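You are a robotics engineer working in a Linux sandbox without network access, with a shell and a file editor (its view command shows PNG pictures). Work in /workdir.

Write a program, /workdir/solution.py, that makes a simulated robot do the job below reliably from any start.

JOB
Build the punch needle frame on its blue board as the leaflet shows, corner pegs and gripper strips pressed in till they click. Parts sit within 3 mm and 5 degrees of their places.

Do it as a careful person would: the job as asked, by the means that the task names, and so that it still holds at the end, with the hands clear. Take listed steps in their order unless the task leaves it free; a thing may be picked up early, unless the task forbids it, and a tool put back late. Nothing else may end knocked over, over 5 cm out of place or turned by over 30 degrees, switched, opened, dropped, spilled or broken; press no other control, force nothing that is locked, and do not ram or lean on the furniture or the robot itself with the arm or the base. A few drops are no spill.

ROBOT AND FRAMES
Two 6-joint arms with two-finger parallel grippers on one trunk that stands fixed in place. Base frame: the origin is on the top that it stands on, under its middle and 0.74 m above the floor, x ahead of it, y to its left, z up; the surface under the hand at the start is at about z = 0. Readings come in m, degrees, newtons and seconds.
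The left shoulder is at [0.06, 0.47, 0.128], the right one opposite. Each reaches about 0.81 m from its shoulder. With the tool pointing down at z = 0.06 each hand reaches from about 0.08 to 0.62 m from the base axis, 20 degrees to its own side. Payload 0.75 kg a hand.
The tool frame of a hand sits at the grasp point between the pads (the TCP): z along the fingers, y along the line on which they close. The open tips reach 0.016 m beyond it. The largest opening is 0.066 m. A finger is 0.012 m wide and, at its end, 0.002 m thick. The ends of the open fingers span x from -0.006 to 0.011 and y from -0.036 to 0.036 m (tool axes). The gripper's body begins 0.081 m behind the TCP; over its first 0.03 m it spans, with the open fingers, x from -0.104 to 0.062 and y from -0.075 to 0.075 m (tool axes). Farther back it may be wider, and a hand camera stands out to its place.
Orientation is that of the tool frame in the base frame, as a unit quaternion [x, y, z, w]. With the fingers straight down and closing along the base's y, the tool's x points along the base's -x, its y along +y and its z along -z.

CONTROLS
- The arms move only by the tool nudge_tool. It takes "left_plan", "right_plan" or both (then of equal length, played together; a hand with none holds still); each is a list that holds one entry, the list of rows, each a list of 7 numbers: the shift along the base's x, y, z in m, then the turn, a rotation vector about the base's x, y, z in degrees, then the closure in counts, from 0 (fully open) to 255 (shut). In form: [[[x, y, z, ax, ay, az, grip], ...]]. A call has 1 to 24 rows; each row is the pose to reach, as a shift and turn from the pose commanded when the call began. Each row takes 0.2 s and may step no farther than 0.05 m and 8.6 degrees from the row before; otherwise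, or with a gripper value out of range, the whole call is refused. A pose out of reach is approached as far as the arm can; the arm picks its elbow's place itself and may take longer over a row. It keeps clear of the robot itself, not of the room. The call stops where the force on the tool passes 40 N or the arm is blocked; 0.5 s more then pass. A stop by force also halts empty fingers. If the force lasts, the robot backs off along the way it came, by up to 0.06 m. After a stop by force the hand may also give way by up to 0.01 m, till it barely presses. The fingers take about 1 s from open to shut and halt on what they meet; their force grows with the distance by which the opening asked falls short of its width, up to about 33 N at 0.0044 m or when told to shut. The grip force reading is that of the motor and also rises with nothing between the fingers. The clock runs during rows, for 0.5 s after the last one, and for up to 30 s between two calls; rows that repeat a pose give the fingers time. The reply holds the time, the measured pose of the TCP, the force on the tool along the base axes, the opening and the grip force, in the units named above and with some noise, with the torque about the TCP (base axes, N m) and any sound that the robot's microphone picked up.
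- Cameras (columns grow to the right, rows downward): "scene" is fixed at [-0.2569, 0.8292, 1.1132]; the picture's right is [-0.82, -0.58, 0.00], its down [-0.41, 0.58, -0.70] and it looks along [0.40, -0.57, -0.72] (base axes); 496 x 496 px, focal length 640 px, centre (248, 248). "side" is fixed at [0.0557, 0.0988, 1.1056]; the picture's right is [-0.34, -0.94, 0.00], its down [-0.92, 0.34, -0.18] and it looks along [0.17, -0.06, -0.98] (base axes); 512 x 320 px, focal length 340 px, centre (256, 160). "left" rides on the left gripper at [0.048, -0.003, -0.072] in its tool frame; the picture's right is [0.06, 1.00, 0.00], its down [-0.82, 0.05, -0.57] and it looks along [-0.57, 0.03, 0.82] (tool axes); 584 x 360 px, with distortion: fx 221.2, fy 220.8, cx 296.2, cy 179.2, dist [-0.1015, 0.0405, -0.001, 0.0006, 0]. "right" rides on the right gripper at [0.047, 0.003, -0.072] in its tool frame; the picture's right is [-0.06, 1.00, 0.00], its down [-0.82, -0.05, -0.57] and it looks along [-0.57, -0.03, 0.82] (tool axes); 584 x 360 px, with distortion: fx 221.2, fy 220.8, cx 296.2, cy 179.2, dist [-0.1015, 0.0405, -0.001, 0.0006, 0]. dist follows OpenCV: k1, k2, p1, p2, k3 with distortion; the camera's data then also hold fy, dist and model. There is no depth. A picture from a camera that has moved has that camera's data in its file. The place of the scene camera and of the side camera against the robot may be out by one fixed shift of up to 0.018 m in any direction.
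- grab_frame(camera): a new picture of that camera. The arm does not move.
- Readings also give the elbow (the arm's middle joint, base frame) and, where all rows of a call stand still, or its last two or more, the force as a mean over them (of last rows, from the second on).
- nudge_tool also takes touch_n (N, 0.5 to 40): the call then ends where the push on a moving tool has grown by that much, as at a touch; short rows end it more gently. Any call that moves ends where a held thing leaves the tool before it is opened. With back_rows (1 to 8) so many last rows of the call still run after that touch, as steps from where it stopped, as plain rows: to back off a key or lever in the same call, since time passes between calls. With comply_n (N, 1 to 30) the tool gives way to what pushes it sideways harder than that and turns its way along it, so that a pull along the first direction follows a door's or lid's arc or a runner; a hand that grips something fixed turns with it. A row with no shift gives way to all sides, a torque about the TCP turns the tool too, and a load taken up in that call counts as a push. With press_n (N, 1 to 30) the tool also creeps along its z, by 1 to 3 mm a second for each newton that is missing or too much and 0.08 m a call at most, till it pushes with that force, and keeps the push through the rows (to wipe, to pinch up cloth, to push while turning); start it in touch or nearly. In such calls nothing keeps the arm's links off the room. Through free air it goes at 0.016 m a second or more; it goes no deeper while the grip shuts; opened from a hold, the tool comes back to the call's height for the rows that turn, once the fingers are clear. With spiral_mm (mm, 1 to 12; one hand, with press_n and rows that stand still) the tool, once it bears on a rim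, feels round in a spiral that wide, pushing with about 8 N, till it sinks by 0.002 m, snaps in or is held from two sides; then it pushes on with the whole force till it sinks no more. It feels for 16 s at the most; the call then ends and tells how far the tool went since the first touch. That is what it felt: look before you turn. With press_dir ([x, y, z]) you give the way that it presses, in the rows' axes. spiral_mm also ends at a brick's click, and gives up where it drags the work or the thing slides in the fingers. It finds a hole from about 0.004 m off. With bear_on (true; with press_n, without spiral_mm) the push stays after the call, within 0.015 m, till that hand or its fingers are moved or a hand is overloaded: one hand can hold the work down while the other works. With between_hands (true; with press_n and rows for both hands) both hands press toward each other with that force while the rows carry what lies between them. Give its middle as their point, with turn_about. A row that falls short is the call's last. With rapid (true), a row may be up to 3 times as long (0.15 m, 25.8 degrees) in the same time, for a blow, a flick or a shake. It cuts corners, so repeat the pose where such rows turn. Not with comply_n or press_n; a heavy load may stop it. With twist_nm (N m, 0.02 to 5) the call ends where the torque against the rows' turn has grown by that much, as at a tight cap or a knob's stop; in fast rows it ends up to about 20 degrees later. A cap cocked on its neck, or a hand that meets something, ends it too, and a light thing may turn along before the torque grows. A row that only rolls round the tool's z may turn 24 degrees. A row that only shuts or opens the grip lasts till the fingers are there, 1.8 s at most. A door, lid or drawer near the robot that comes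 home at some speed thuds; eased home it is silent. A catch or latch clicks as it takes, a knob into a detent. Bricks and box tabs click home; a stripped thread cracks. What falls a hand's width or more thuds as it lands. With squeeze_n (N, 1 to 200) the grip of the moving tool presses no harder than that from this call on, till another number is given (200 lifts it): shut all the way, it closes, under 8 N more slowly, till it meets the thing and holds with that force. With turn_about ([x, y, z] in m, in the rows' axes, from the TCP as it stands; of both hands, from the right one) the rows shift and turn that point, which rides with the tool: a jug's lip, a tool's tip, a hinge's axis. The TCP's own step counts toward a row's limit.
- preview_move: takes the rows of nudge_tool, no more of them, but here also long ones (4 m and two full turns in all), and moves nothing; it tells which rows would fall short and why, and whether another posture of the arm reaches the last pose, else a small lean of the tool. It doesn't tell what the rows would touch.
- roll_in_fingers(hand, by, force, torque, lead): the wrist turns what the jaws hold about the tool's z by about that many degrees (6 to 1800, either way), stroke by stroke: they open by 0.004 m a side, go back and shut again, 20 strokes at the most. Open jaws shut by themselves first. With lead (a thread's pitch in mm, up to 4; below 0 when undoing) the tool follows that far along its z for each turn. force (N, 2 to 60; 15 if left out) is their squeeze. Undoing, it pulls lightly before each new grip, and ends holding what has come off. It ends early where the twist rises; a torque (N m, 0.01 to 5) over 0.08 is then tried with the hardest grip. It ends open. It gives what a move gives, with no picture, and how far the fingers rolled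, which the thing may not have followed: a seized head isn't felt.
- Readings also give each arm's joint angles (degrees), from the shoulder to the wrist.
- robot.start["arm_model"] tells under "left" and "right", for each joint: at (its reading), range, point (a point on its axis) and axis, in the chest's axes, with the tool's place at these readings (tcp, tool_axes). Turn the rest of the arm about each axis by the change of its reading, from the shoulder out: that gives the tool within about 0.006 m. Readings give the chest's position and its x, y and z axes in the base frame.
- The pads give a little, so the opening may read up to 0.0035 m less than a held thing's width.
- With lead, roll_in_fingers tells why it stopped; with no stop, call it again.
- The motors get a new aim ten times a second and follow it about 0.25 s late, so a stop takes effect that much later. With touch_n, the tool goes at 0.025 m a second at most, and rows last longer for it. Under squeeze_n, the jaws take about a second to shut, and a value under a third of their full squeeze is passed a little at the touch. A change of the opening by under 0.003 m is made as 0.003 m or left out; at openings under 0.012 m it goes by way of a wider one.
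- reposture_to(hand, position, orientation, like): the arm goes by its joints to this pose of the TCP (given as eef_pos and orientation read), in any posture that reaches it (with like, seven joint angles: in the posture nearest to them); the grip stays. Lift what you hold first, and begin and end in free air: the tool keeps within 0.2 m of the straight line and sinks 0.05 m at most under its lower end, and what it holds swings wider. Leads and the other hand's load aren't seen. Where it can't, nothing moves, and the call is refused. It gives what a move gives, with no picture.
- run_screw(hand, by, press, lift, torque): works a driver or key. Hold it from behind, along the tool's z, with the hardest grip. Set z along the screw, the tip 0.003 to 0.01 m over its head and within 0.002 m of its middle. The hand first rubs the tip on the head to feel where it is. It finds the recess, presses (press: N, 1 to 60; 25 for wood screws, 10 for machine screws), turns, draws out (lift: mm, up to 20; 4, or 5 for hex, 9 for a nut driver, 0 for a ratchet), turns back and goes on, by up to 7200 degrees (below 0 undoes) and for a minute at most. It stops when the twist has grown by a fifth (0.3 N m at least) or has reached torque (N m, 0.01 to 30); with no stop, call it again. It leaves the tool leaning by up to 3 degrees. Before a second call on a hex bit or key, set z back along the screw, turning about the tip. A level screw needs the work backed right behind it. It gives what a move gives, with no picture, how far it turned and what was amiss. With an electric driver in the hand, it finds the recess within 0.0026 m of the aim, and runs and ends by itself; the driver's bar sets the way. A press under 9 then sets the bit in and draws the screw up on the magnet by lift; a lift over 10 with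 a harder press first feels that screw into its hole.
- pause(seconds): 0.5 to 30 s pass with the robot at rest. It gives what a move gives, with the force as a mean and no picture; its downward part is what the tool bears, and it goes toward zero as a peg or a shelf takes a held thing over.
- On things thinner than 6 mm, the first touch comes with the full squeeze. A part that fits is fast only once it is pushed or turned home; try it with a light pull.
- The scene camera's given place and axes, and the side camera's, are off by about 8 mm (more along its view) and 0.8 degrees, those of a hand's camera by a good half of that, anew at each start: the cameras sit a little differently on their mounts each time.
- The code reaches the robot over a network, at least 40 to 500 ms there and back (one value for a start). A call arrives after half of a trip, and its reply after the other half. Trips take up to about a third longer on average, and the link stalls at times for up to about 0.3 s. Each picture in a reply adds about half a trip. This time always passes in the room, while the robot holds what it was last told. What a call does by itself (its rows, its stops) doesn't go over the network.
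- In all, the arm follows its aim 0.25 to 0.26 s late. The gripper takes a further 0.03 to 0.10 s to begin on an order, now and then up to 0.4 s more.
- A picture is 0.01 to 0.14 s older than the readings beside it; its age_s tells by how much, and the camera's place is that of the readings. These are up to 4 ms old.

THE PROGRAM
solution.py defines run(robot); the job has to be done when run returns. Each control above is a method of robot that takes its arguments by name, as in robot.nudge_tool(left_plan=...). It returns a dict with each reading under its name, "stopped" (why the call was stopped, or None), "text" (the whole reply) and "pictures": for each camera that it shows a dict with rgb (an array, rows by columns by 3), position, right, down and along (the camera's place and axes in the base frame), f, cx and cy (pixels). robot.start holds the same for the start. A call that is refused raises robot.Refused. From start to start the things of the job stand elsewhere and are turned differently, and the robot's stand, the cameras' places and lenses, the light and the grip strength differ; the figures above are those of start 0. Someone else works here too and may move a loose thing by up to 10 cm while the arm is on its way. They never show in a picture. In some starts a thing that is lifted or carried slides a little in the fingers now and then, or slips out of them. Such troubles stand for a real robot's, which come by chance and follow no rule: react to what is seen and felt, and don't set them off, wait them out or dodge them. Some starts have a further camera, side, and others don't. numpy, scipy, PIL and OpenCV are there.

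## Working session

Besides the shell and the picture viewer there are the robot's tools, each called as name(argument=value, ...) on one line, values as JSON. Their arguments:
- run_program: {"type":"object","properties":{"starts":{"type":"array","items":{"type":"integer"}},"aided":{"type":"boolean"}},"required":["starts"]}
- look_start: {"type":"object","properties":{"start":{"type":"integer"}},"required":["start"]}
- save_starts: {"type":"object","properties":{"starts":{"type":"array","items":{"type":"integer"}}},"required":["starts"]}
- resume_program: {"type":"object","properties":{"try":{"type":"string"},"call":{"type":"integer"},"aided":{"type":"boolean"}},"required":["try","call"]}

Start 0 reads:
t: 0.0
left_eef_pos: [0.2864, 0.0488, 0.2656]
left_orientation: [0.0, 1.0, 0.006, -0.003]
left_ft_force: [-0.1, -0.1, -0.4]
left_ft_torque: [-0.03, 0.01, 0.02]
left_grip_width: 0.0659
left_finger_force: 0.1
left_joint angles: [61.7, 29.8, 0.0, 39.5, 0.1, 111.6, 61.7]
left_elbow: [0.155, 0.2931, 0.359]
right_eef_pos: [0.3486, -0.2312, 0.2268]
right_orientation: [0.0, 1.0, -0.004, -0.003]
right_ft_force: [-0.5, 0.4, -0.5]
right_ft_torque: [0.04, 0.0, 0.0]
right_grip_width: 0.0659
right_finger_force: 0.0
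right_joint angles: [39.7, 3.2, 0.0, 86.3, -0.1, 91.0, 39.6]
right_elbow: [0.1191, -0.4211, 0.4241]
chest position: [0.0001, -0.0001, 0.128]
chest axes: [[1.0, 0.0, 0.0], [0.0, 1.0, 0.0], [0.0, 0.0, 1.0]]
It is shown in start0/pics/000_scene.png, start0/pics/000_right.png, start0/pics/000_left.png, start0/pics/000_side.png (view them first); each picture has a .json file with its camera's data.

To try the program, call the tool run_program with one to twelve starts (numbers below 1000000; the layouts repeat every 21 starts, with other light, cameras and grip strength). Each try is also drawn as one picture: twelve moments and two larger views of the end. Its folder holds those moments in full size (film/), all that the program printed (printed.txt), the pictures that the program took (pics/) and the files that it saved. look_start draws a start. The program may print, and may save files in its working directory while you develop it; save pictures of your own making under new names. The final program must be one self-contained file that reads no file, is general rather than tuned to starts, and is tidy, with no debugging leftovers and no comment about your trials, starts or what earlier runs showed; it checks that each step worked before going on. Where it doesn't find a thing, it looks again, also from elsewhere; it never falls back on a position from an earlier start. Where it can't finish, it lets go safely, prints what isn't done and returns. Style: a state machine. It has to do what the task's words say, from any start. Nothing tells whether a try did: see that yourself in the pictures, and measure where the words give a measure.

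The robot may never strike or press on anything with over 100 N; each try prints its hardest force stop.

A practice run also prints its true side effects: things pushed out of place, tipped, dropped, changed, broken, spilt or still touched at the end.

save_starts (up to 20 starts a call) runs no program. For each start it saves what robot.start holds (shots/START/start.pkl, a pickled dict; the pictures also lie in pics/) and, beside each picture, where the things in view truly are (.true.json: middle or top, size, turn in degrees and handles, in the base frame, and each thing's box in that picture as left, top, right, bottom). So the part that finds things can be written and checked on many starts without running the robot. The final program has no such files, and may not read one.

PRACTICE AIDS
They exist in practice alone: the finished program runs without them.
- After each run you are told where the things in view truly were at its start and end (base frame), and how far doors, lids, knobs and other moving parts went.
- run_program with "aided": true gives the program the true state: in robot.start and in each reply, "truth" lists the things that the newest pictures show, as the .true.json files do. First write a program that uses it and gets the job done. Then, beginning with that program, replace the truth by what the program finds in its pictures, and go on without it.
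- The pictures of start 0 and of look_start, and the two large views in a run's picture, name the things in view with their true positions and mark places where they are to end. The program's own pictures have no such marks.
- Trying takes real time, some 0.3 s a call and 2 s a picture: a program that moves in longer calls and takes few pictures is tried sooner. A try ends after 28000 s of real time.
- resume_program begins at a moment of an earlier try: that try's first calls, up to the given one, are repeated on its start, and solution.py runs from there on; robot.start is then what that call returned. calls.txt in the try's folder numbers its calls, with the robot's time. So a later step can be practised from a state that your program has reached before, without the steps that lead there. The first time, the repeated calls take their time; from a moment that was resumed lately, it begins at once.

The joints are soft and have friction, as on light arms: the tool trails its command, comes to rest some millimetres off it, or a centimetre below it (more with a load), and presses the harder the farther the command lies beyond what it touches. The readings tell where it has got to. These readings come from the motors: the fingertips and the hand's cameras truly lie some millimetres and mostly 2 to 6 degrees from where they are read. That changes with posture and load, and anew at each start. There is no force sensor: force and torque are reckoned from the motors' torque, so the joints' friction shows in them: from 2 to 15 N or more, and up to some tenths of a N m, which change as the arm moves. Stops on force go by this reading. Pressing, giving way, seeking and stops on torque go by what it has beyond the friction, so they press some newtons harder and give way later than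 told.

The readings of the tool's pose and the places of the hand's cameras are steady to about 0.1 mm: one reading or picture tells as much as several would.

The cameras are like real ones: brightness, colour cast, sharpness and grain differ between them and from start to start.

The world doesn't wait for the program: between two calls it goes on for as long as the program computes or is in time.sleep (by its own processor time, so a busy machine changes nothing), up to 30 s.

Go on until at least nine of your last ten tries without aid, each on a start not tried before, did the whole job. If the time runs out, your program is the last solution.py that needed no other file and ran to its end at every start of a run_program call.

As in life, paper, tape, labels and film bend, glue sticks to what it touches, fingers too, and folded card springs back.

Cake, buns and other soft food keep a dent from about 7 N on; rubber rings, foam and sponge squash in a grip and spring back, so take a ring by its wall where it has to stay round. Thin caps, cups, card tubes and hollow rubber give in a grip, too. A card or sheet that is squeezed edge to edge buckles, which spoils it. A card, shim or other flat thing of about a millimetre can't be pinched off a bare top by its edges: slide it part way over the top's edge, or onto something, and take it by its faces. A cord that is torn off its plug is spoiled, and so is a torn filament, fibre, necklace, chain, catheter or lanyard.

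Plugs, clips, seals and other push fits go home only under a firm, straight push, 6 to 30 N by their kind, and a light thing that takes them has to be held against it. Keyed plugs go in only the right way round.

```bash
cd /workdir; ls -laR . | head -50; cat start0/pics/*.json; nproc; free -g; python3 -V
```

```text
.:
total 16
drwxr-xr-x  4 agent agent 4096 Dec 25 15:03 .
drwxr-xr-x 22 root  root  4096 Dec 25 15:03 ..
drwxr-xr-x  2 agent agent 4096 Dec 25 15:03 pics
drwxr-xr-x  3 agent agent 4096 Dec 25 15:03 start0

./pics:
total 8
drwxr-xr-x 2 agent agent 4096 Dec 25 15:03 .
drwxr-xr-x 4 agent agent 4096 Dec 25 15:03 ..

./start0:
total 12
drwxr-xr-x 3 agent agent 4096 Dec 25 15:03 .
drwxr-xr-x 4 agent agent 4096 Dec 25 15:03 ..
drwxr-xr-x 2 agent agent 4096 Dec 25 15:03 pics

./start0/pics:
total 1328
drwxr-xr-x 2 agent agent   4096 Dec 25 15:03 .
drwxr-xr-x 3 agent agent   4096 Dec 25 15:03 ..
-rw-r--r-- 1 agent agent    272 Jan  1  1970 000_left.json
-rw-r--r-- 1 agent agent 282647 Jan  1  1970 000_left.png
-rw-r--r-- 1 agent agent    279 Jan  1  1970 000_right.json
-rw-r--r-- 1 agent agent 290245 Jan  1  1970 000_right.png
-rw-r--r-- 1 agent agent    199 Jan  1  1970 000_scene.json
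-rw-r--r-- 1 agent agent 437519 Jan  1  1970 000_scene.png
-rw-r--r-- 1 agent agent    198 Jan  1  1970 000_side.json
-rw-r--r-- 1 agent agent 317148 Jan  1  1970 000_side.png
{"position": [0.2402, 0.0453, 0.337], "right": [-0.0601, 0.9981, 0.0131], "down": [0.8215, 0.042, 0.5687], "along": [0.567, 0.045, -0.8224], "f": 221.2, "cx": 296.2, "cy": 179.2, "fy": 220.8, "dist": [-0.1015, 0.0405, -0.001, 0.0006, 0], "model": "radial", "age_s": 0.026}{"position": [0.3019, -0.2273, 0.2982], "right": [0.0581, 0.9983, -0.0075], "down": [0.8209, -0.0435, 0.5694], "along": [0.5681, -0.0393, -0.8221], "f": 221.2, "cx": 296.2, "cy": 179.2, "fy": 220.8, "dist": [-0.1015, 0.0405, -0.001, 0.0006, 0], "model": "radial", "age_s": 0.025}{"position": [-0.2569, 0.8292, 1.1132], "right": [-0.8161, -0.578, 0.0], "down": [-0.4141, 0.5846, -0.6977], "along": [0.4033, -0.5694, -0.7164], "f": 640.4, "cx": 248.0, "cy": 248.0, "age_s": 0.034}{"position": [0.0557, 0.0988, 1.1056], "right": [-0.3416, -0.9399, 0.0], "down": [-0.9246, 0.336, -0.1796], "along": [0.1688, -0.0614, -0.9837], "f": 340.1, "cx": 256.0, "cy": 160.0, "age_s": 0.028}2
               total        used        free      shared  buff/cache   available
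Mem:               3           0           3           0           0           3
Swap:              0           0           0
Python 3.13.15
```

View /workdir/start0/pics/000_scene.png

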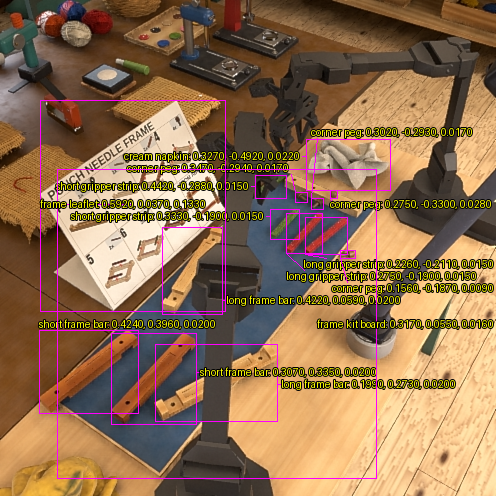

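View /workdir/start0/pics/000_right.png

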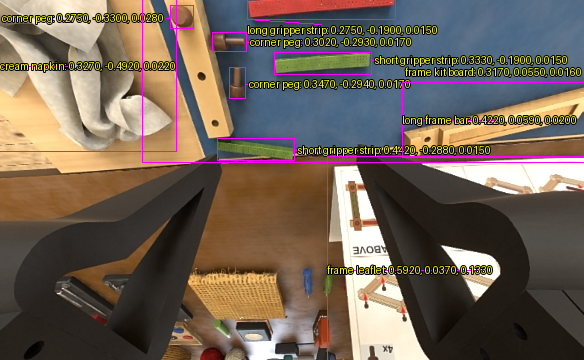

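View /workdir/start0/pics/000_left.png

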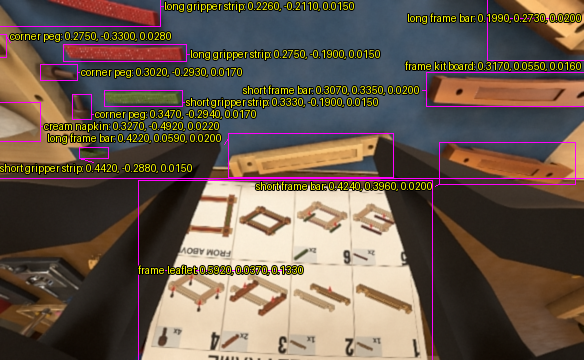

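View /workdir/start0/pics/000_side.png

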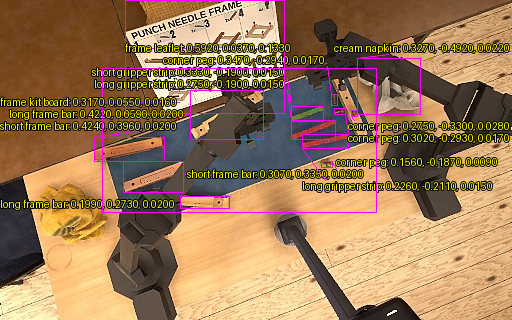

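save_starts(starts=[0,1,2,3,4,5,6,7,8,9,10,11,12,13,14,15,16,17,18,19])

```text
shots/0: start.pkl, pics/000_scene.true.json, pics/000_right.true.json, pics/000_left.true.json, pics/000_side.true.json
shots/1: start.pkl, pics/000_scene.true.json, pics/000_right.true.json, pics/000_left.true.json, pics/000_side.true.json
shots/2: start.pkl, pics/000_scene.true.json, pics/000_right.true.json, pics/000_left.true.json, pics/000_side.true.json
shots/3: start.pkl, pics/000_scene.true.json, pics/000_right.true.json, pics/000_left.true.json, pics/000_side.true.json
shots/4: start.pkl, pics/000_scene.true.json, pics/000_right.true.json, pics/000_left.true.json, pics/000_side.true.json
shots/5: start.pkl, pics/000_scene.true.json, pics/000_right.true.json, pics/000_left.true.json, pics/000_side.true.json
shots/6: start.pkl, pics/000_scene.true.json, pics/000_right.true.json, pics/000_left.true.json, pics/000_side.true.json
shots/7: start.pkl, pics/000_scene.true.json, pics/000_right.true.json, pics/000_left.true.json, pics/000_side.true.json
shots/8: start.pkl, pics/000_scene.true.json, pics/000_right.true.json, pics/000_left.true.json, pics/000_side.true.json
shots/9: start.pkl, pics/000_scene.true.json, pics/000_right.true.json, pics/000_left.true.json, pics/000_side.true.json
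shots/10: start.pkl, pics/000_scene.true.json, pics/000_right.true.json, pics/000_left.true.json, pics/000_side.true.json
shots/11: start.pkl, pics/000_scene.true.json, pics/000_right.true.json, pics/000_left.true.json, pics/000_side.true.json
shots/12: start.pkl, pics/000_scene.true.json, pics/000_right.true.json, pics/000_left.true.json, pics/000_side.true.json
shots/13: start.pkl, pics/000_scene.true.json, pics/000_right.true.json, pics/000_left.true.json, pics/000_side.true.json
shots/14: start.pkl, pics/000_scene.true.json, pics/000_right.true.json, pics/000_left.true.json, pics/000_side.true.json
shots/15: start.pkl, pics/000_scene.true.json, pics/000_right.true.json, pics/000_left.true.json, pics/000_side.true.json
shots/16: start.pkl, pics/000_scene.true.json, pics/000_right.true.json, pics/000_left.true.json, pics/000_side.true.json
shots/17: start.pkl, pics/000_scene.true.json, pics/000_right.true.json, pics/000_left.true.json, pics/000_side.true.json
shots/18: start.pkl, pics/000_scene.true.json, pics/000_right.true.json, pics/000_left.true.json, pics/000_side.true.json
shots/19: start.pkl, pics/000_scene.true.json, pics/000_right.true.json, pics/000_left.true.json, pics/000_side.true.json
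```

look_start(start=1)

```text
t: 0.0
left_eef_pos: [0.3312, 0.127, 0.2252]
left_orientation: [0.0, 1.0, 0.005, -0.003]
left_ft_force: [-0.7, 0.8, -0.7]
left_ft_torque: [-0.01, 0.02, 0.02]
left_grip_width: 0.066
left_finger_force: 0.1
left_joint angles: [51.7, 16.2, 0.0, 69.0, -0.1, 95.5, 51.6]
left_elbow: [0.147, 0.359, 0.4]
right_eef_pos: [0.327, -0.1372, 0.2486]
right_orientation: [-0.002, 1.0, -0.004, -0.003]
right_ft_force: [0.5, 0.2, -0.8]
right_ft_torque: [0.01, -0.02, -0.01]
right_grip_width: 0.066
right_finger_force: 0.1
right_joint angles: [51.3, 14.3, 0.0, 67.2, 0.1, 99.0, 51.1]
right_elbow: [0.1421, -0.3669, 0.4042]
chest position: [0.0, -0.0001, 0.128]
chest axes: [[1.0, 0.0, 0.0], [0.0, 1.0, 0.0], [0.0, 0.0, 1.0]]
pictures: runs/002_start1/pics/000_scene.png, runs/002_start1/pics/000_right.png, runs/002_start1/pics/000_left.png, runs/002_start1/pics/000_side.png
```

```bash
cd /workdir; ls -R shots/0 runs; cat shots/0/pics/000_scene.true.json; echo; python3 -c "
import pickle
s=pickle.load(open('shots/0/start.pkl','rb'))
for k,v in s.items():
    if k!='pictures': print(k,':',v)
for k,v in s['pictures'].items(): print(k,{a:(b if a!='rgb' else b.shape) for a,b in v.items()})
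"; pip list 2>/dev/null; which gcc g++ cc
```

```text
runs:
002_start1

runs/002_start1:
pics

runs/002_start1/pics:
000_left.json
000_left.png
000_right.json
000_right.png
000_scene.json
000_scene.png
000_side.json
000_side.png

shots/0:
pics
start.pkl

shots/0/pics:
000_left.json
000_left.png
000_left.true.json
000_right.json
000_right.png
000_right.true.json
000_scene.json
000_scene.png
000_scene.true.json
000_side.json
000_side.png
000_side.true.json
{"time_s": 0.0, "things": [{"name": "long frame bar", "centre": [0.199, 0.273, 0.02], "size": [0.26, 0.03, 0.024], "yaw": 66.0, "tilt": 0, "foot_top_z": [0.008, 0.032], "box": [155, 344, 277, 421]}, {"name": "short frame bar", "centre": [0.307, 0.335, 0.02], "size": [0.22, 0.03, 0.024], "yaw": -90.0, "tilt": 0, "foot_top_z": [0.008, 0.032], "box": [111, 333, 196, 424]}, {"name": "short frame bar", "centre": [0.424, 0.396, 0.02], "size": [0.22, 0.03, 0.024], "yaw": -98.0, "tilt": 0, "foot_top_z": [0.008, 0.032], "box": [39, 330, 138, 413]}, {"name": "long gripper strip", "centre": [0.226, -0.211, 0.015], "size": [0.15, 0.014, 0.014], "yaw": 81.0, "tilt": 0, "foot_top_z": [0.008, 0.022], "box": [305, 217, 347, 254]}, {"name": "long gripper strip", "centre": [0.275, -0.19, 0.015], "size": [0.15, 0.014, 0.014], "yaw": -90.0, "tilt": 0, "foot_top_z": [0.008, 0.022], "box": [286, 213, 322, 253]}, {"name": "short gripper strip", "centre": [0.333, -0.19, 0.015], "size": [0.11, 0.014, 0.014], "yaw": -90.0, "tilt": 0, "foot_top_z": [0.008, 0.022], "box": [270, 209, 299, 239]}, {"name": "short gripper strip", "centre": [0.442, -0.288, 0.015], "size": [0.11, 0.014, 0.014], "yaw": 76.0, "tilt": 0, "foot_top_z": [0.008, 0.022], "box": [255, 175, 286, 198]}, {"name": "corner peg", "centre": [0.156, -0.187, 0.009], "size": [0.018, 0.018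, 0.035], "yaw": 137.0, "tilt": 90, "foot_top_z": [-0.001, 0.02], "box": [340, 250, 355, 258]}, {"name": "corner peg", "centre": [0.275, -0.33, 0.028], "size": [0.018, 0.018, 0.035], "yaw": -90.0, "tilt": 0, "foot_top_z": [0.01, 0.045], "box": [330, 190, 337, 198]}, {"name": "corner peg", "centre": [0.302, -0.293, 0.017], "size": [0.018, 0.018, 0.035], "yaw": 84.0, "tilt": 90, "foot_top_z": [0.008, 0.026], "box": [311, 198, 323, 209]}, {"name": "corner peg", "centre": [0.347, -0.294, 0.017], "size": [0.018, 0.018, 0.035], "yaw": 165.0, "tilt": 90, "foot_top_z": [0.008, 0.026], "box": [295, 192, 307, 202]}, {"name": "long frame bar", "centre": [0.422, 0.059, 0.02], "size": [0.26, 0.03, 0.024], "yaw": -78.0, "tilt": 0, "foot_top_z": [0.008, 0.032], "box": [162, 227, 222, 314]}, {"name": "frame kit board", "centre": [0.317, 0.055, 0.016], "size": [0.86, 0.29, 0.031], "yaw": -90.0, "tilt": 0, "foot_top_z": [0.0, 0.031], "box": [57, 169, 376, 478]}, {"name": "cream napkin", "centre": [0.327, -0.492, 0.022], "corners": [[0.392, -0.402, 0.001], [0.25, -0.418, 0.003], [0.294, -0.611, 0.013], [0.402, -0.563, 0.006]], "top_z": 0.069, "own_corners": [[0.408, -0.422, 0.001], [0.369, -0.543, 0.001], [0.342, -0.607, 0.001], [0.297, -0.437, 0.045]], "lies_open": 0.24, "box": [306, 139, 390, 190]}, {"name": "frame leaflet", "centre": [0.592, 0.037, 0.133], "size": [0.42, 0.193, 0.265], "yaw": -92.0, "tilt": 0, "foot_top_z": [0.0, 0.265], "box": [40, 100, 225, 311]}]}
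stopped : None
text : t: 0.0
left_eef_pos: [0.2864, 0.0488, 0.2656]
left_orientation: [0.0, 1.0, 0.006, -0.003]
left_ft_force: [-0.1, -0.1, -0.4]
left_ft_torque: [-0.03, 0.01, 0.02]
left_grip_width: 0.0659
left_finger_force: 0.1
left_joint angles: [61.7, 29.8, 0.0, 39.5, 0.1, 111.6, 61.7]
left_elbow: [0.155, 0.2931, 0.359]
right_eef_pos: [0.3486, -0.2312, 0.2268]
right_orientation: [0.0, 1.0, -0.004, -0.003]
right_ft_force: [-0.5, 0.4, -0.5]
right_ft_torque: [0.04, 0.0, 0.0]
right_grip_width: 0.0659
right_finger_force: 0.0
right_joint angles: [39.7, 3.2, 0.0, 86.3, -0.1, 91.0, 39.6]
right_elbow: [0.1191, -0.4211, 0.4241]
chest position: [0.0001, -0.0001, 0.128]
chest axes: [[1.0, 0.0, 0.0], [0.0, 1.0, 0.0], [0.0, 0.0, 1.0]]
t : 0.0
left_eef_pos : [0.2864, 0.0488, 0.2656]
left_orientation : [0.0, 1.0, 0.006, -0.003]
left_ft_force : [-0.1, -0.1, -0.4]
left_ft_torque : [-0.03, 0.01, 0.02]
left_grip_width : 0.0659
left_finger_force : 0.1
left_joint angles : [61.7, 29.8, 0.0, 39.5, 0.1, 111.6, 61.7]
left_elbow : [0.155, 0.2931, 0.359]
right_eef_pos : [0.3486, -0.2312, 0.2268]
right_orientation : [0.0, 1.0, -0.004, -0.003]
right_ft_force : [-0.5, 0.4, -0.5]
right_ft_torque : [0.04, 0.0, 0.0]
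right_grip_width : 0.0659
right_finger_force : 0.0
right_joint angles : [39.7, 3.2, 0.0, 86.3, -0.1, 91.0, 39.6]
right_elbow : [0.1191, -0.4211, 0.4241]
chest position : [0.0001, -0.0001, 0.128]
chest axes : [[1.0, 0.0, 0.0], [0.0, 1.0, 0.0], [0.0, 0.0, 1.0]]
arm_model : {'left': {'at': [61.74, 29.77, 0.0, 39.46, 0.07, 111.62, 61.69], 'range': [[-175.0, 175.0], [-104.0, 70.0], [0.0, 0.0], [2.0, 178.0], [-175.0, 175.0], [-105.0, 126.0], [-175.0, 175.0]], 'point': [[0.06, 0.47, -0.048], [0.06, 0.47, 0.0], [0.06, 0.47, 0.0], [0.155, 0.2933, 0.2309], [0.2435, 0.1285, 0.3018], [0.2878, 0.0462, 0.3372], [0.287, 0.0475, 0.2325]], 'axis': [[0.0, 0.0, -1.0], [0.8808, 0.4735, 0.0], [0.0, 0.0, 0.0], [0.8808, 0.4735, 0.0], [-0.4427, 0.8236, -0.3546], [0.881, 0.4731, -0.0012], [0.0081, -0.0125, 0.9999]], 'slides': [False, False, False, False, False, False, False], 'tcp': [0.2863, 0.0487, 0.1375], 'tool_axes': [[-1.0, 0.0004, 0.0073], [0.0005, 0.9999, 0.0125], [-0.0073, 0.0125, -0.9999]]}, 'right': {'at': [39.65, 3.25, 0.0, 86.31, -0.07, 91.0, 39.57], 'range': [[-175.0, 175.0], [-104.0, 70.0], [0.0, 0.0], [2.0, 178.0], [-175.0, 175.0], [-105.0, 126.0], [-175.0, 175.0]], 'point': [[0.06, -0.47, -0.048], [0.06, -0.47, 0.0], [0.06, -0.47, 0.0], [0.1189, -0.4212, 0.2962], [0.2728, -0.2936, 0.2977], [0.3498, -0.2298, 0.2985], [0.3491, -0.2305, 0.1938]], 'axis': [[0.0, 0.0, 1.0], [-0.6381, 0.7699, 0.0], [0.0, 0.0, 0.0], [-0.6381, 0.7699, 0.0], [0.7699, 0.6381, 0.0077], [-0.6381, 0.7699, -0.0013], [-0.0067, -0.0072, -1.0]], 'slides': [False, False, False, False, False, False, False], 'tcp': [0.3486, -0.2312, 0.0988], 'tool_axes': [[-1.0, -0.0006, 0.0059], [-0.0006, 1.0, -0.0072], [-0.0059, -0.0072, -1.0]]}}
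scene {'position': array([-0.2569,  0.8292,  1.1132]), 'right': array([-0.8161, -0.578 ,  0.    ]), 'down': array([-0.4141,  0.5846, -0.6977]), 'along': array([ 0.4033, -0.5694, -0.7164]), 'f': 640.4, 'cx': 248.0, 'cy': 248.0, 'age_s': 0.034, 'rgb': (496, 496, 3)}
right {'position': array([ 0.3019, -0.2273,  0.2982]), 'right': array([ 0.0581,  0.9983, -0.0075]), 'down': array([ 0.8209, -0.0435,  0.5694]), 'along': array([ 0.5681, -0.0393, -0.8221]), 'f': 221.2, 'cx': 296.2, 'cy': 179.2, 'fy': 220.8, 'dist': array([-0.1015,  0.0405, -0.001 ,  0.0006,  0.    ]), 'model': 'radial', 'age_s': 0.025, 'rgb': (360, 584, 3)}
left {'position': array([0.2402, 0.0453, 0.337 ]), 'right': array([-0.0601,  0.9981,  0.0131]), 'down': array([0.8215, 0.042 , 0.5687]), 'along': array([ 0.567 ,  0.045 , -0.8224]), 'f': 221.2, 'cx': 296.2, 'cy': 179.2, 'fy': 220.8, 'dist': array([-0.1015,  0.0405, -0.001 ,  0.0006,  0.    ]), 'model': 'radial', 'age_s': 0.026, 'rgb': (360, 584, 3)}
side {'position': array([0.0557, 0.0988, 1.1056]), 'right': array([-0.3416, -0.9399,  0.    ]), 'down': array([-0.9246,  0.336 , -0.1796]), 'along': array([ 0.1688, -0.0614, -0.9837]), 'f': 340.1, 'cx': 256.0, 'cy': 160.0, 'age_s': 0.028, 'rgb': (320, 512, 3)}which: no gcc in (/usr/local/sbin:/usr/local/bin:/usr/sbin:/usr/bin:/sbin:/bin)
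which: no g++ in (/usr/local/sbin:/usr/local/bin:/usr/sbin:/usr/bin:/sbin:/bin)
which: no cc in (/usr/local/sbin:/usr/local/bin:/usr/sbin:/usr/bin:/sbin:/bin)
```

View /workdir/runs/002_start1/pics/000_scene.png

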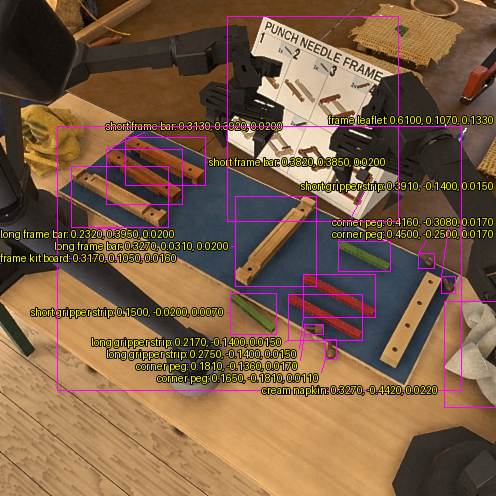

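View /workdir/v/m0.png

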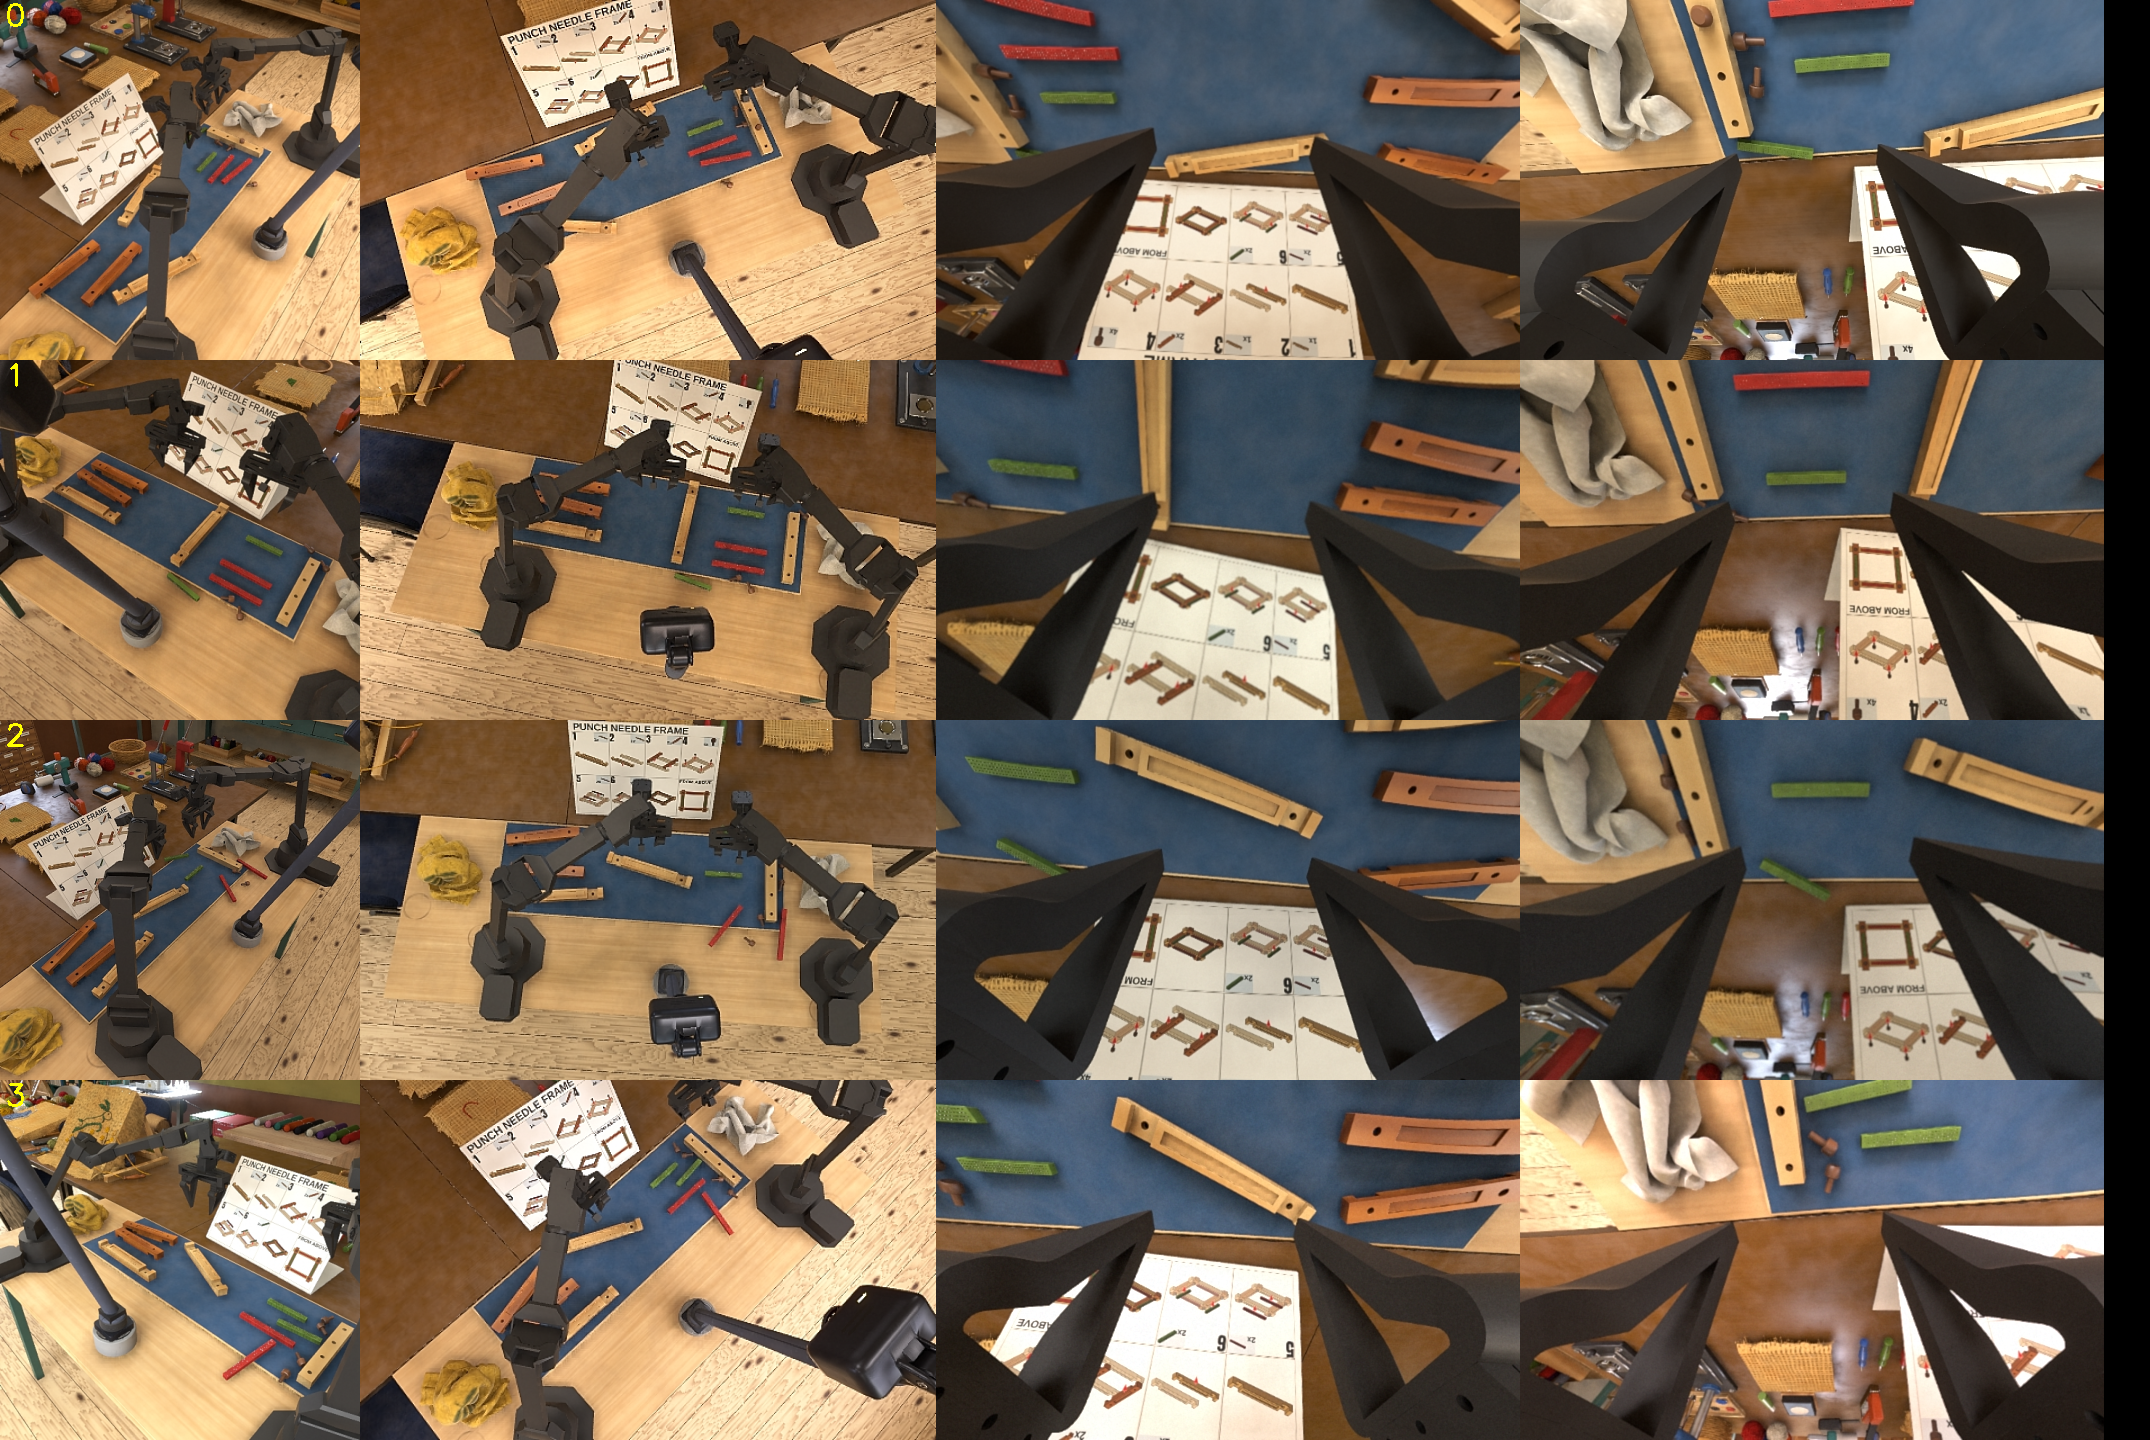

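```bash
cd /workdir; cat > tr.py <<'E'
import json,glob,sys
def truth(s):
    best={}
    for f in glob.glob(f'shots/{s}/pics/*.true.json'):
        for t in json.load(open(f))['things']:
            best[(t['name'],tuple(t['centre']))]=t
    return [best[k] for k in sorted(best)]
if __name__=='__main__':
  for s in sys.argv[1:]:
    print('--',s)
    for t in truth(s):
        if 'napkin' in t['name']: continue
        print('  ',t['name'][:22].ljust(22),t['centre'],t.get('yaw'),t.get('tilt'),t.get('foot_top_z'), t.get('size') if not any(w in t['name'] for w in ['bar','strip','peg']) else '')
E
python3 tr.py $(seq 0 9)
```

```text
-- 0
   corner peg             [0.156, -0.187, 0.009] 137.0 90 [-0.001, 0.02] 
   corner peg             [0.275, -0.33, 0.028] -90.0 0 [0.01, 0.045] 
   corner peg             [0.302, -0.293, 0.017] 84.0 90 [0.008, 0.026] 
   corner peg             [0.347, -0.294, 0.017] 165.0 90 [0.008, 0.026] 
   frame kit board        [0.317, 0.055, 0.016] -90.0 0 [0.0, 0.031] [0.86, 0.29, 0.031]
   frame leaflet          [0.592, 0.037, 0.133] -92.0 0 [0.0, 0.265] [0.42, 0.193, 0.265]
   long frame bar         [0.199, 0.273, 0.02] 66.0 0 [0.008, 0.032] 
   long frame bar         [0.422, 0.059, 0.02] -78.0 0 [0.008, 0.032] 
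   long gripper strip     [0.226, -0.211, 0.015] 81.0 0 [0.008, 0.022] 
   long gripper strip     [0.275, -0.19, 0.015] -90.0 0 [0.008, 0.022] 
   short frame bar        [0.307, 0.335, 0.02] -90.0 0 [0.008, 0.032] 
   short frame bar        [0.424, 0.396, 0.02] -98.0 0 [0.008, 0.032] 
   short gripper strip    [0.333, -0.19, 0.015] -90.0 0 [0.008, 0.022] 
   short gripper strip    [0.442, -0.288, 0.015] 76.0 0 [0.008, 0.022] 
-- 1
   corner peg             [0.165, -0.181, 0.011] 143.0 98 [-0.003, 0.025] 
   corner peg             [0.181, -0.136, 0.017] 127.0 90 [0.008, 0.026] 
   corner peg             [0.416, -0.308, 0.017] 69.0 90 [0.008, 0.026] 
   corner peg             [0.45, -0.25, 0.017] 87.0 90 [0.008, 0.026] 
   frame kit board        [0.317, 0.105, 0.016] -90.0 0 [0.0, 0.031] [0.86, 0.29, 0.031]
   frame leaflet          [0.61, 0.107, 0.133] -98.0 0 [0.0, 0.265] [0.42, 0.193, 0.265]
   long frame bar         [0.232, 0.395, 0.02] -90.0 0 [0.008, 0.032] 
   long frame bar         [0.327, 0.031, 0.02] 178.0 0 [0.008, 0.032] 
   long gripper strip     [0.217, -0.14, 0.015] -90.0 0 [0.008, 0.022] 
   long gripper strip     [0.275, -0.14, 0.015] -90.0 0 [0.008, 0.022] 
   short frame bar        [0.313, 0.392, 0.02] 85.0 0 [0.008, 0.032] 
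   short frame bar        [0.382, 0.385, 0.02] -90.0 0 [0.008, 0.032] 
   short gripper strip    [0.15, -0.02, 0.007] -100.0 90 [0.0, 0.014] 
   short gripper strip    [0.391, -0.14, 0.015] -90.0 0 [0.008, 0.022] 
-- 2
   corner peg             [0.137, -0.221, 0.009] 145.0 90 [-0.004, 0.022] 
   corner peg             [0.199, -0.254, 0.017] -164.0 90 [0.008, 0.026] 
   corner peg             [0.31, -0.311, 0.017] 167.0 90 [0.008, 0.026] 
   corner peg             [0.381, -0.313, 0.017] 9.0 90 [0.008, 0.026] 
   frame kit board        [0.317, 0.105, 0.016] -90.0 0 [0.0, 0.031] [0.86, 0.29, 0.031]
   frame leaflet          [0.605, 0.114, 0.133] -89.0 0 [0.0, 0.265] [0.42, 0.193, 0.265]
   long frame bar         [0.232, 0.342, 0.02] 97.0 0 [0.008, 0.032] 
   long frame bar         [0.33, 0.082, 0.02] 76.0 0 [0.008, 0.032] 
   long gripper strip     [0.162, -0.315, 0.014] 176.0 6 [0.0, 0.028] 
   long gripper strip     [0.176, -0.151, 0.015] -35.0 0 [0.008, 0.022] 
   short frame bar        [0.307, 0.385, 0.02] -90.0 0 [0.008, 0.032] 
   short frame bar        [0.415, 0.41, 0.02] 101.0 0 [0.008, 0.032] 
   short gripper strip    [0.333, -0.14, 0.015] -90.0 0 [0.008, 0.022] 
   short gripper strip    [0.456, -0.175, 0.015] -123.0 0 [0.008, 0.022] 
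-- 3
   corner peg             [0.181, -0.343, 0.017] 93.0 90 [0.006, 0.028] 
   corner peg             [0.248, -0.345, 0.017] 143.0 90 [0.006, 0.028] 
   corner peg             [0.37, -0.34, 0.017] 142.0 90 [0.006, 0.028] 
   corner peg             [0.413, -0.333, 0.017] 71.0 90 [0.006, 0.028] 
   frame kit board        [0.317, 0.005, 0.016] -90.0 0 [0.0, 0.031] [0.86, 0.29, 0.031]
   frame leaflet          [0.603, -0.047, 0.133] -95.0 0 [0.0, 0.265] [0.42, 0.193, 0.265]
   long frame bar         [0.217, 0.239, 0.02] -91.0 0 [0.008, 0.032] 
   long frame bar         [0.361, 0.038, 0.02] -115.0 0 [0.008, 0.032] 
   long gripper strip     [0.171, -0.265, 0.015] -10.0 6 [0.0, 0.03] 
   long gripper strip     [0.275, -0.24, 0.015] -90.0 0 [0.008, 0.022] 
   short frame bar        [0.307, 0.285, 0.02] -90.0 0 [0.008, 0.032] 
   short frame bar        [0.38, 0.312, 0.02] -78.0 0 [0.008, 0.032] 
   short gripper strip    [0.325, -0.3, 0.015] 96.0 0 [0.008, 0.022] 
   short gripper strip    [0.372, -0.24, 0.015] -89.0 0 [0.008, 0.022] 
-- 4
   corner peg             [0.144, -0.058, 0.009] 164.0 90 [-0.001, 0.019] 
   corner peg             [0.224, -0.198, 0.017] 23.0 90 [0.008, 0.026] 
   corner peg             [0.333, -0.179, 0.017] 100.0 90 [0.008, 0.026] 
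   corner peg             [0.41, -0.29, 0.009] -94.0 90 [-0.002, 0.02] 
   frame kit board        [0.317, 0.155, 0.016] -90.0 0 [0.0, 0.031] [0.86, 0.29, 0.031]
   frame leaflet          [0.593, 0.143, 0.133] -89.0 0 [0.0, 0.265] [0.42, 0.193, 0.265]
   long frame bar         [0.232, 0.445, 0.02] -90.0 0 [0.008, 0.032] 
   long frame bar         [0.319, 0.205, 0.02] 149.0 0 [0.008, 0.032] 
   long gripper strip     [0.015, -0.168, 0.007] -64.0 0 [0.0, 0.014] 
   long gripper strip     [0.275, -0.09, 0.015] -90.0 0 [0.008, 0.022] 
   short frame bar        [0.307, 0.435, 0.02] -90.0 0 [0.008, 0.032] 
   short frame bar        [0.437, 0.507, 0.02] 96.0 0 [0.008, 0.032] 
   short gripper strip    [0.279, 0.057, 0.015] 24.0 0 [0.008, 0.022] 
   short gripper strip    [0.43, -0.136, 0.015] 47.0 0 [0.008, 0.022] 
-- 5
   corner peg             [0.154, -0.328, 0.009] -67.0 90 [-0.003, 0.021] 
   corner peg             [0.213, -0.207, 0.017] 149.0 90 [0.007, 0.027] 
   corner peg             [0.332, -0.282, 0.017] -165.0 90 [0.007, 0.027] 
   corner peg             [0.38, -0.235, 0.017] -118.0 90 [0.007, 0.027] 
   frame kit board        [0.317, 0.055, 0.016] -90.0 0 [0.0, 0.031] [0.86, 0.29, 0.031]
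   frame leaflet          [0.605, 0.019, 0.133] -84.0 0 [0.0, 0.265] [0.42, 0.193, 0.265]
   long frame bar         [0.125, 0.29, 0.018] -1.0 3 [0.0, 0.036] 
   long frame bar         [0.308, 0.125, 0.02] -165.0 0 [0.008, 0.032] 
   long gripper strip     [0.165, -0.277, 0.014] -175.0 6 [0.0, 0.029] 
   long gripper strip     [0.275, -0.19, 0.015] -90.0 0 [0.008, 0.022] 
   short frame bar        [0.307, 0.335, 0.02] -90.0 0 [0.008, 0.032] 
   short frame bar        [0.382, 0.335, 0.02] -90.0 0 [0.008, 0.032] 
   short gripper strip    [0.281, -0.032, 0.015] -163.0 0 [0.008, 0.022] 
   short gripper strip    [0.434, -0.283, 0.015] 159.0 0 [0.008, 0.022] 
-- 6
   corner peg             [0.124, -0.202, 0.009] 117.0 90 [-0.001, 0.019] 
   corner peg             [0.144, -0.326, 0.009] -105.0 90 [0.0, 0.018] 
   corner peg             [0.313, -0.224, 0.017] 102.0 90 [0.008, 0.026] 
   corner peg             [0.423, -0.175, 0.017] 179.0 90 [0.008, 0.026] 
   frame kit board        [0.317, 0.105, 0.016] -90.0 0 [0.0, 0.031] [0.86, 0.29, 0.031]
   frame leaflet          [0.613, 0.112, 0.133] -95.0 0 [0.0, 0.265] [0.42, 0.193, 0.265]
   long frame bar         [0.232, 0.395, 0.02] -90.0 0 [0.008, 0.032] 
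   long frame bar         [0.311, 0.103, 0.02] 148.0 0 [0.008, 0.032] 
   long gripper strip     [0.187, -0.167, 0.015] 71.0 0 [0.008, 0.022] 
   long gripper strip     [0.275, -0.14, 0.015] -90.0 0 [0.008, 0.022] 
   short frame bar        [0.307, 0.385, 0.02] -90.0 0 [0.008, 0.032] 
   short frame bar        [0.413, 0.461, 0.02] -54.0 0 [0.008, 0.032] 
   short gripper strip    [0.333, -0.14, 0.015] -90.0 0 [0.008, 0.022] 
   short gripper strip    [0.473, -0.276, 0.007] -88.0 90 [0.0, 0.014] 
-- 7
   corner peg             [0.192, -0.246, 0.017] -117.0 90 [0.008, 0.026] 
   corner peg             [0.235, -0.313, 0.017] -33.0 90 [0.008, 0.026] 
   corner peg             [0.392, -0.246, 0.017] 61.0 90 [0.008, 0.026] 
   corner peg             [0.435, -0.329, 0.011] -135.0 100 [-0.004, 0.027] 
   frame kit board        [0.317, 0.105, 0.016] -90.0 0 [0.0, 0.031] [0.86, 0.29, 0.031]
   frame leaflet          [0.596, 0.08, 0.133] -90.0 0 [0.0, 0.265] [0.42, 0.193, 0.265]
   long frame bar         [0.214, 0.342, 0.02] 89.0 0 [0.008, 0.032] 
   long frame bar         [0.312, 0.098, 0.02] 32.0 0 [0.008, 0.032] 
   long gripper strip     [0.051, -0.272, 0.007] -113.0 0 [0.0, 0.014] 
   long gripper strip     [0.236, -0.13, 0.015] -60.0 0 [0.008, 0.022] 
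   short frame bar        [0.307, 0.385, 0.02] -90.0 0 [0.008, 0.032] 
   short frame bar        [0.407, 0.427, 0.02] 111.0 0 [0.008, 0.032] 
   short gripper strip    [0.321, -0.128, 0.015] -103.0 0 [0.008, 0.022] 
   short gripper strip    [0.403, -0.117, 0.015] 113.0 0 [0.008, 0.022] 
-- 8
   corner peg             [0.123, -0.155, 0.009] -124.0 90 [-0.002, 0.02] 
   corner peg             [0.132, -0.319, 0.009] -26.0 90 [-0.002, 0.02] 
   corner peg             [0.429, -0.265, 0.017] 92.0 90 [0.006, 0.028] 
   corner peg             [0.452, -0.35, 0.009] -87.0 90 [-0.004, 0.021] 
   frame kit board        [0.317, 0.105, 0.016] -90.0 0 [0.0, 0.031] [0.86, 0.29, 0.031]
   frame leaflet          [0.602, 0.057, 0.133] -94.0 0 [0.0, 0.265] [0.42, 0.193, 0.265]
   long frame bar         [0.216, 0.348, 0.02] -86.0 0 [0.008, 0.032] 
   long frame bar         [0.435, 0.075, 0.02] -87.0 0 [0.008, 0.032] 
   long gripper strip     [0.16, -0.242, 0.014] -145.0 6 [0.0, 0.028] 
   long gripper strip     [0.281, -0.19, 0.015] 64.0 0 [0.008, 0.022] 
   short frame bar        [0.307, 0.385, 0.02] -90.0 0 [0.008, 0.032] 
   short frame bar        [0.465, 0.411, 0.02] -16.0 4 [0.0, 0.04] 
   short gripper strip    [0.239, 0.026, 0.015] -149.0 0 [0.008, 0.022] 
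   short gripper strip    [0.4, -0.167, 0.015] 137.0 0 [0.008, 0.022] 
-- 9
   corner peg             [0.146, -0.29, 0.009] -49.0 90 [-0.002, 0.02] 
   corner peg             [0.215, -0.225, 0.017] 97.0 90 [0.008, 0.026] 
   corner peg             [0.317, -0.225, 0.017] -120.0 90 [0.008, 0.026] 
   corner peg             [0.435, -0.257, 0.017] -135.0 90 [0.008, 0.026] 
   frame kit board        [0.317, 0.105, 0.016] -90.0 0 [0.0, 0.031] [0.86, 0.29, 0.031]
   frame leaflet          [0.611, 0.11, 0.133] -97.0 0 [0.0, 0.265] [0.42, 0.193, 0.265]
   long frame bar         [0.195, 0.379, 0.02] -100.0 0 [0.008, 0.032] 
   long frame bar         [0.401, 0.094, 0.02] 100.0 0 [0.008, 0.032] 
   long gripper strip     [0.177, -0.134, 0.015] -141.0 0 [0.008, 0.022] 
   long gripper strip     [0.275, -0.14, 0.015] -90.0 0 [0.008, 0.022] 
   short frame bar        [0.307, 0.385, 0.02] -90.0 0 [0.008, 0.032] 
   short frame bar        [0.382, 0.385, 0.02] -90.0 0 [0.008, 0.032] 
   short gripper strip    [0.096, 0.024, 0.007] 117.0 0 [0.0, 0.014] 
   short gripper strip    [0.416, -0.123, 0.015] -51.0 0 [0.008, 0.022] 
```

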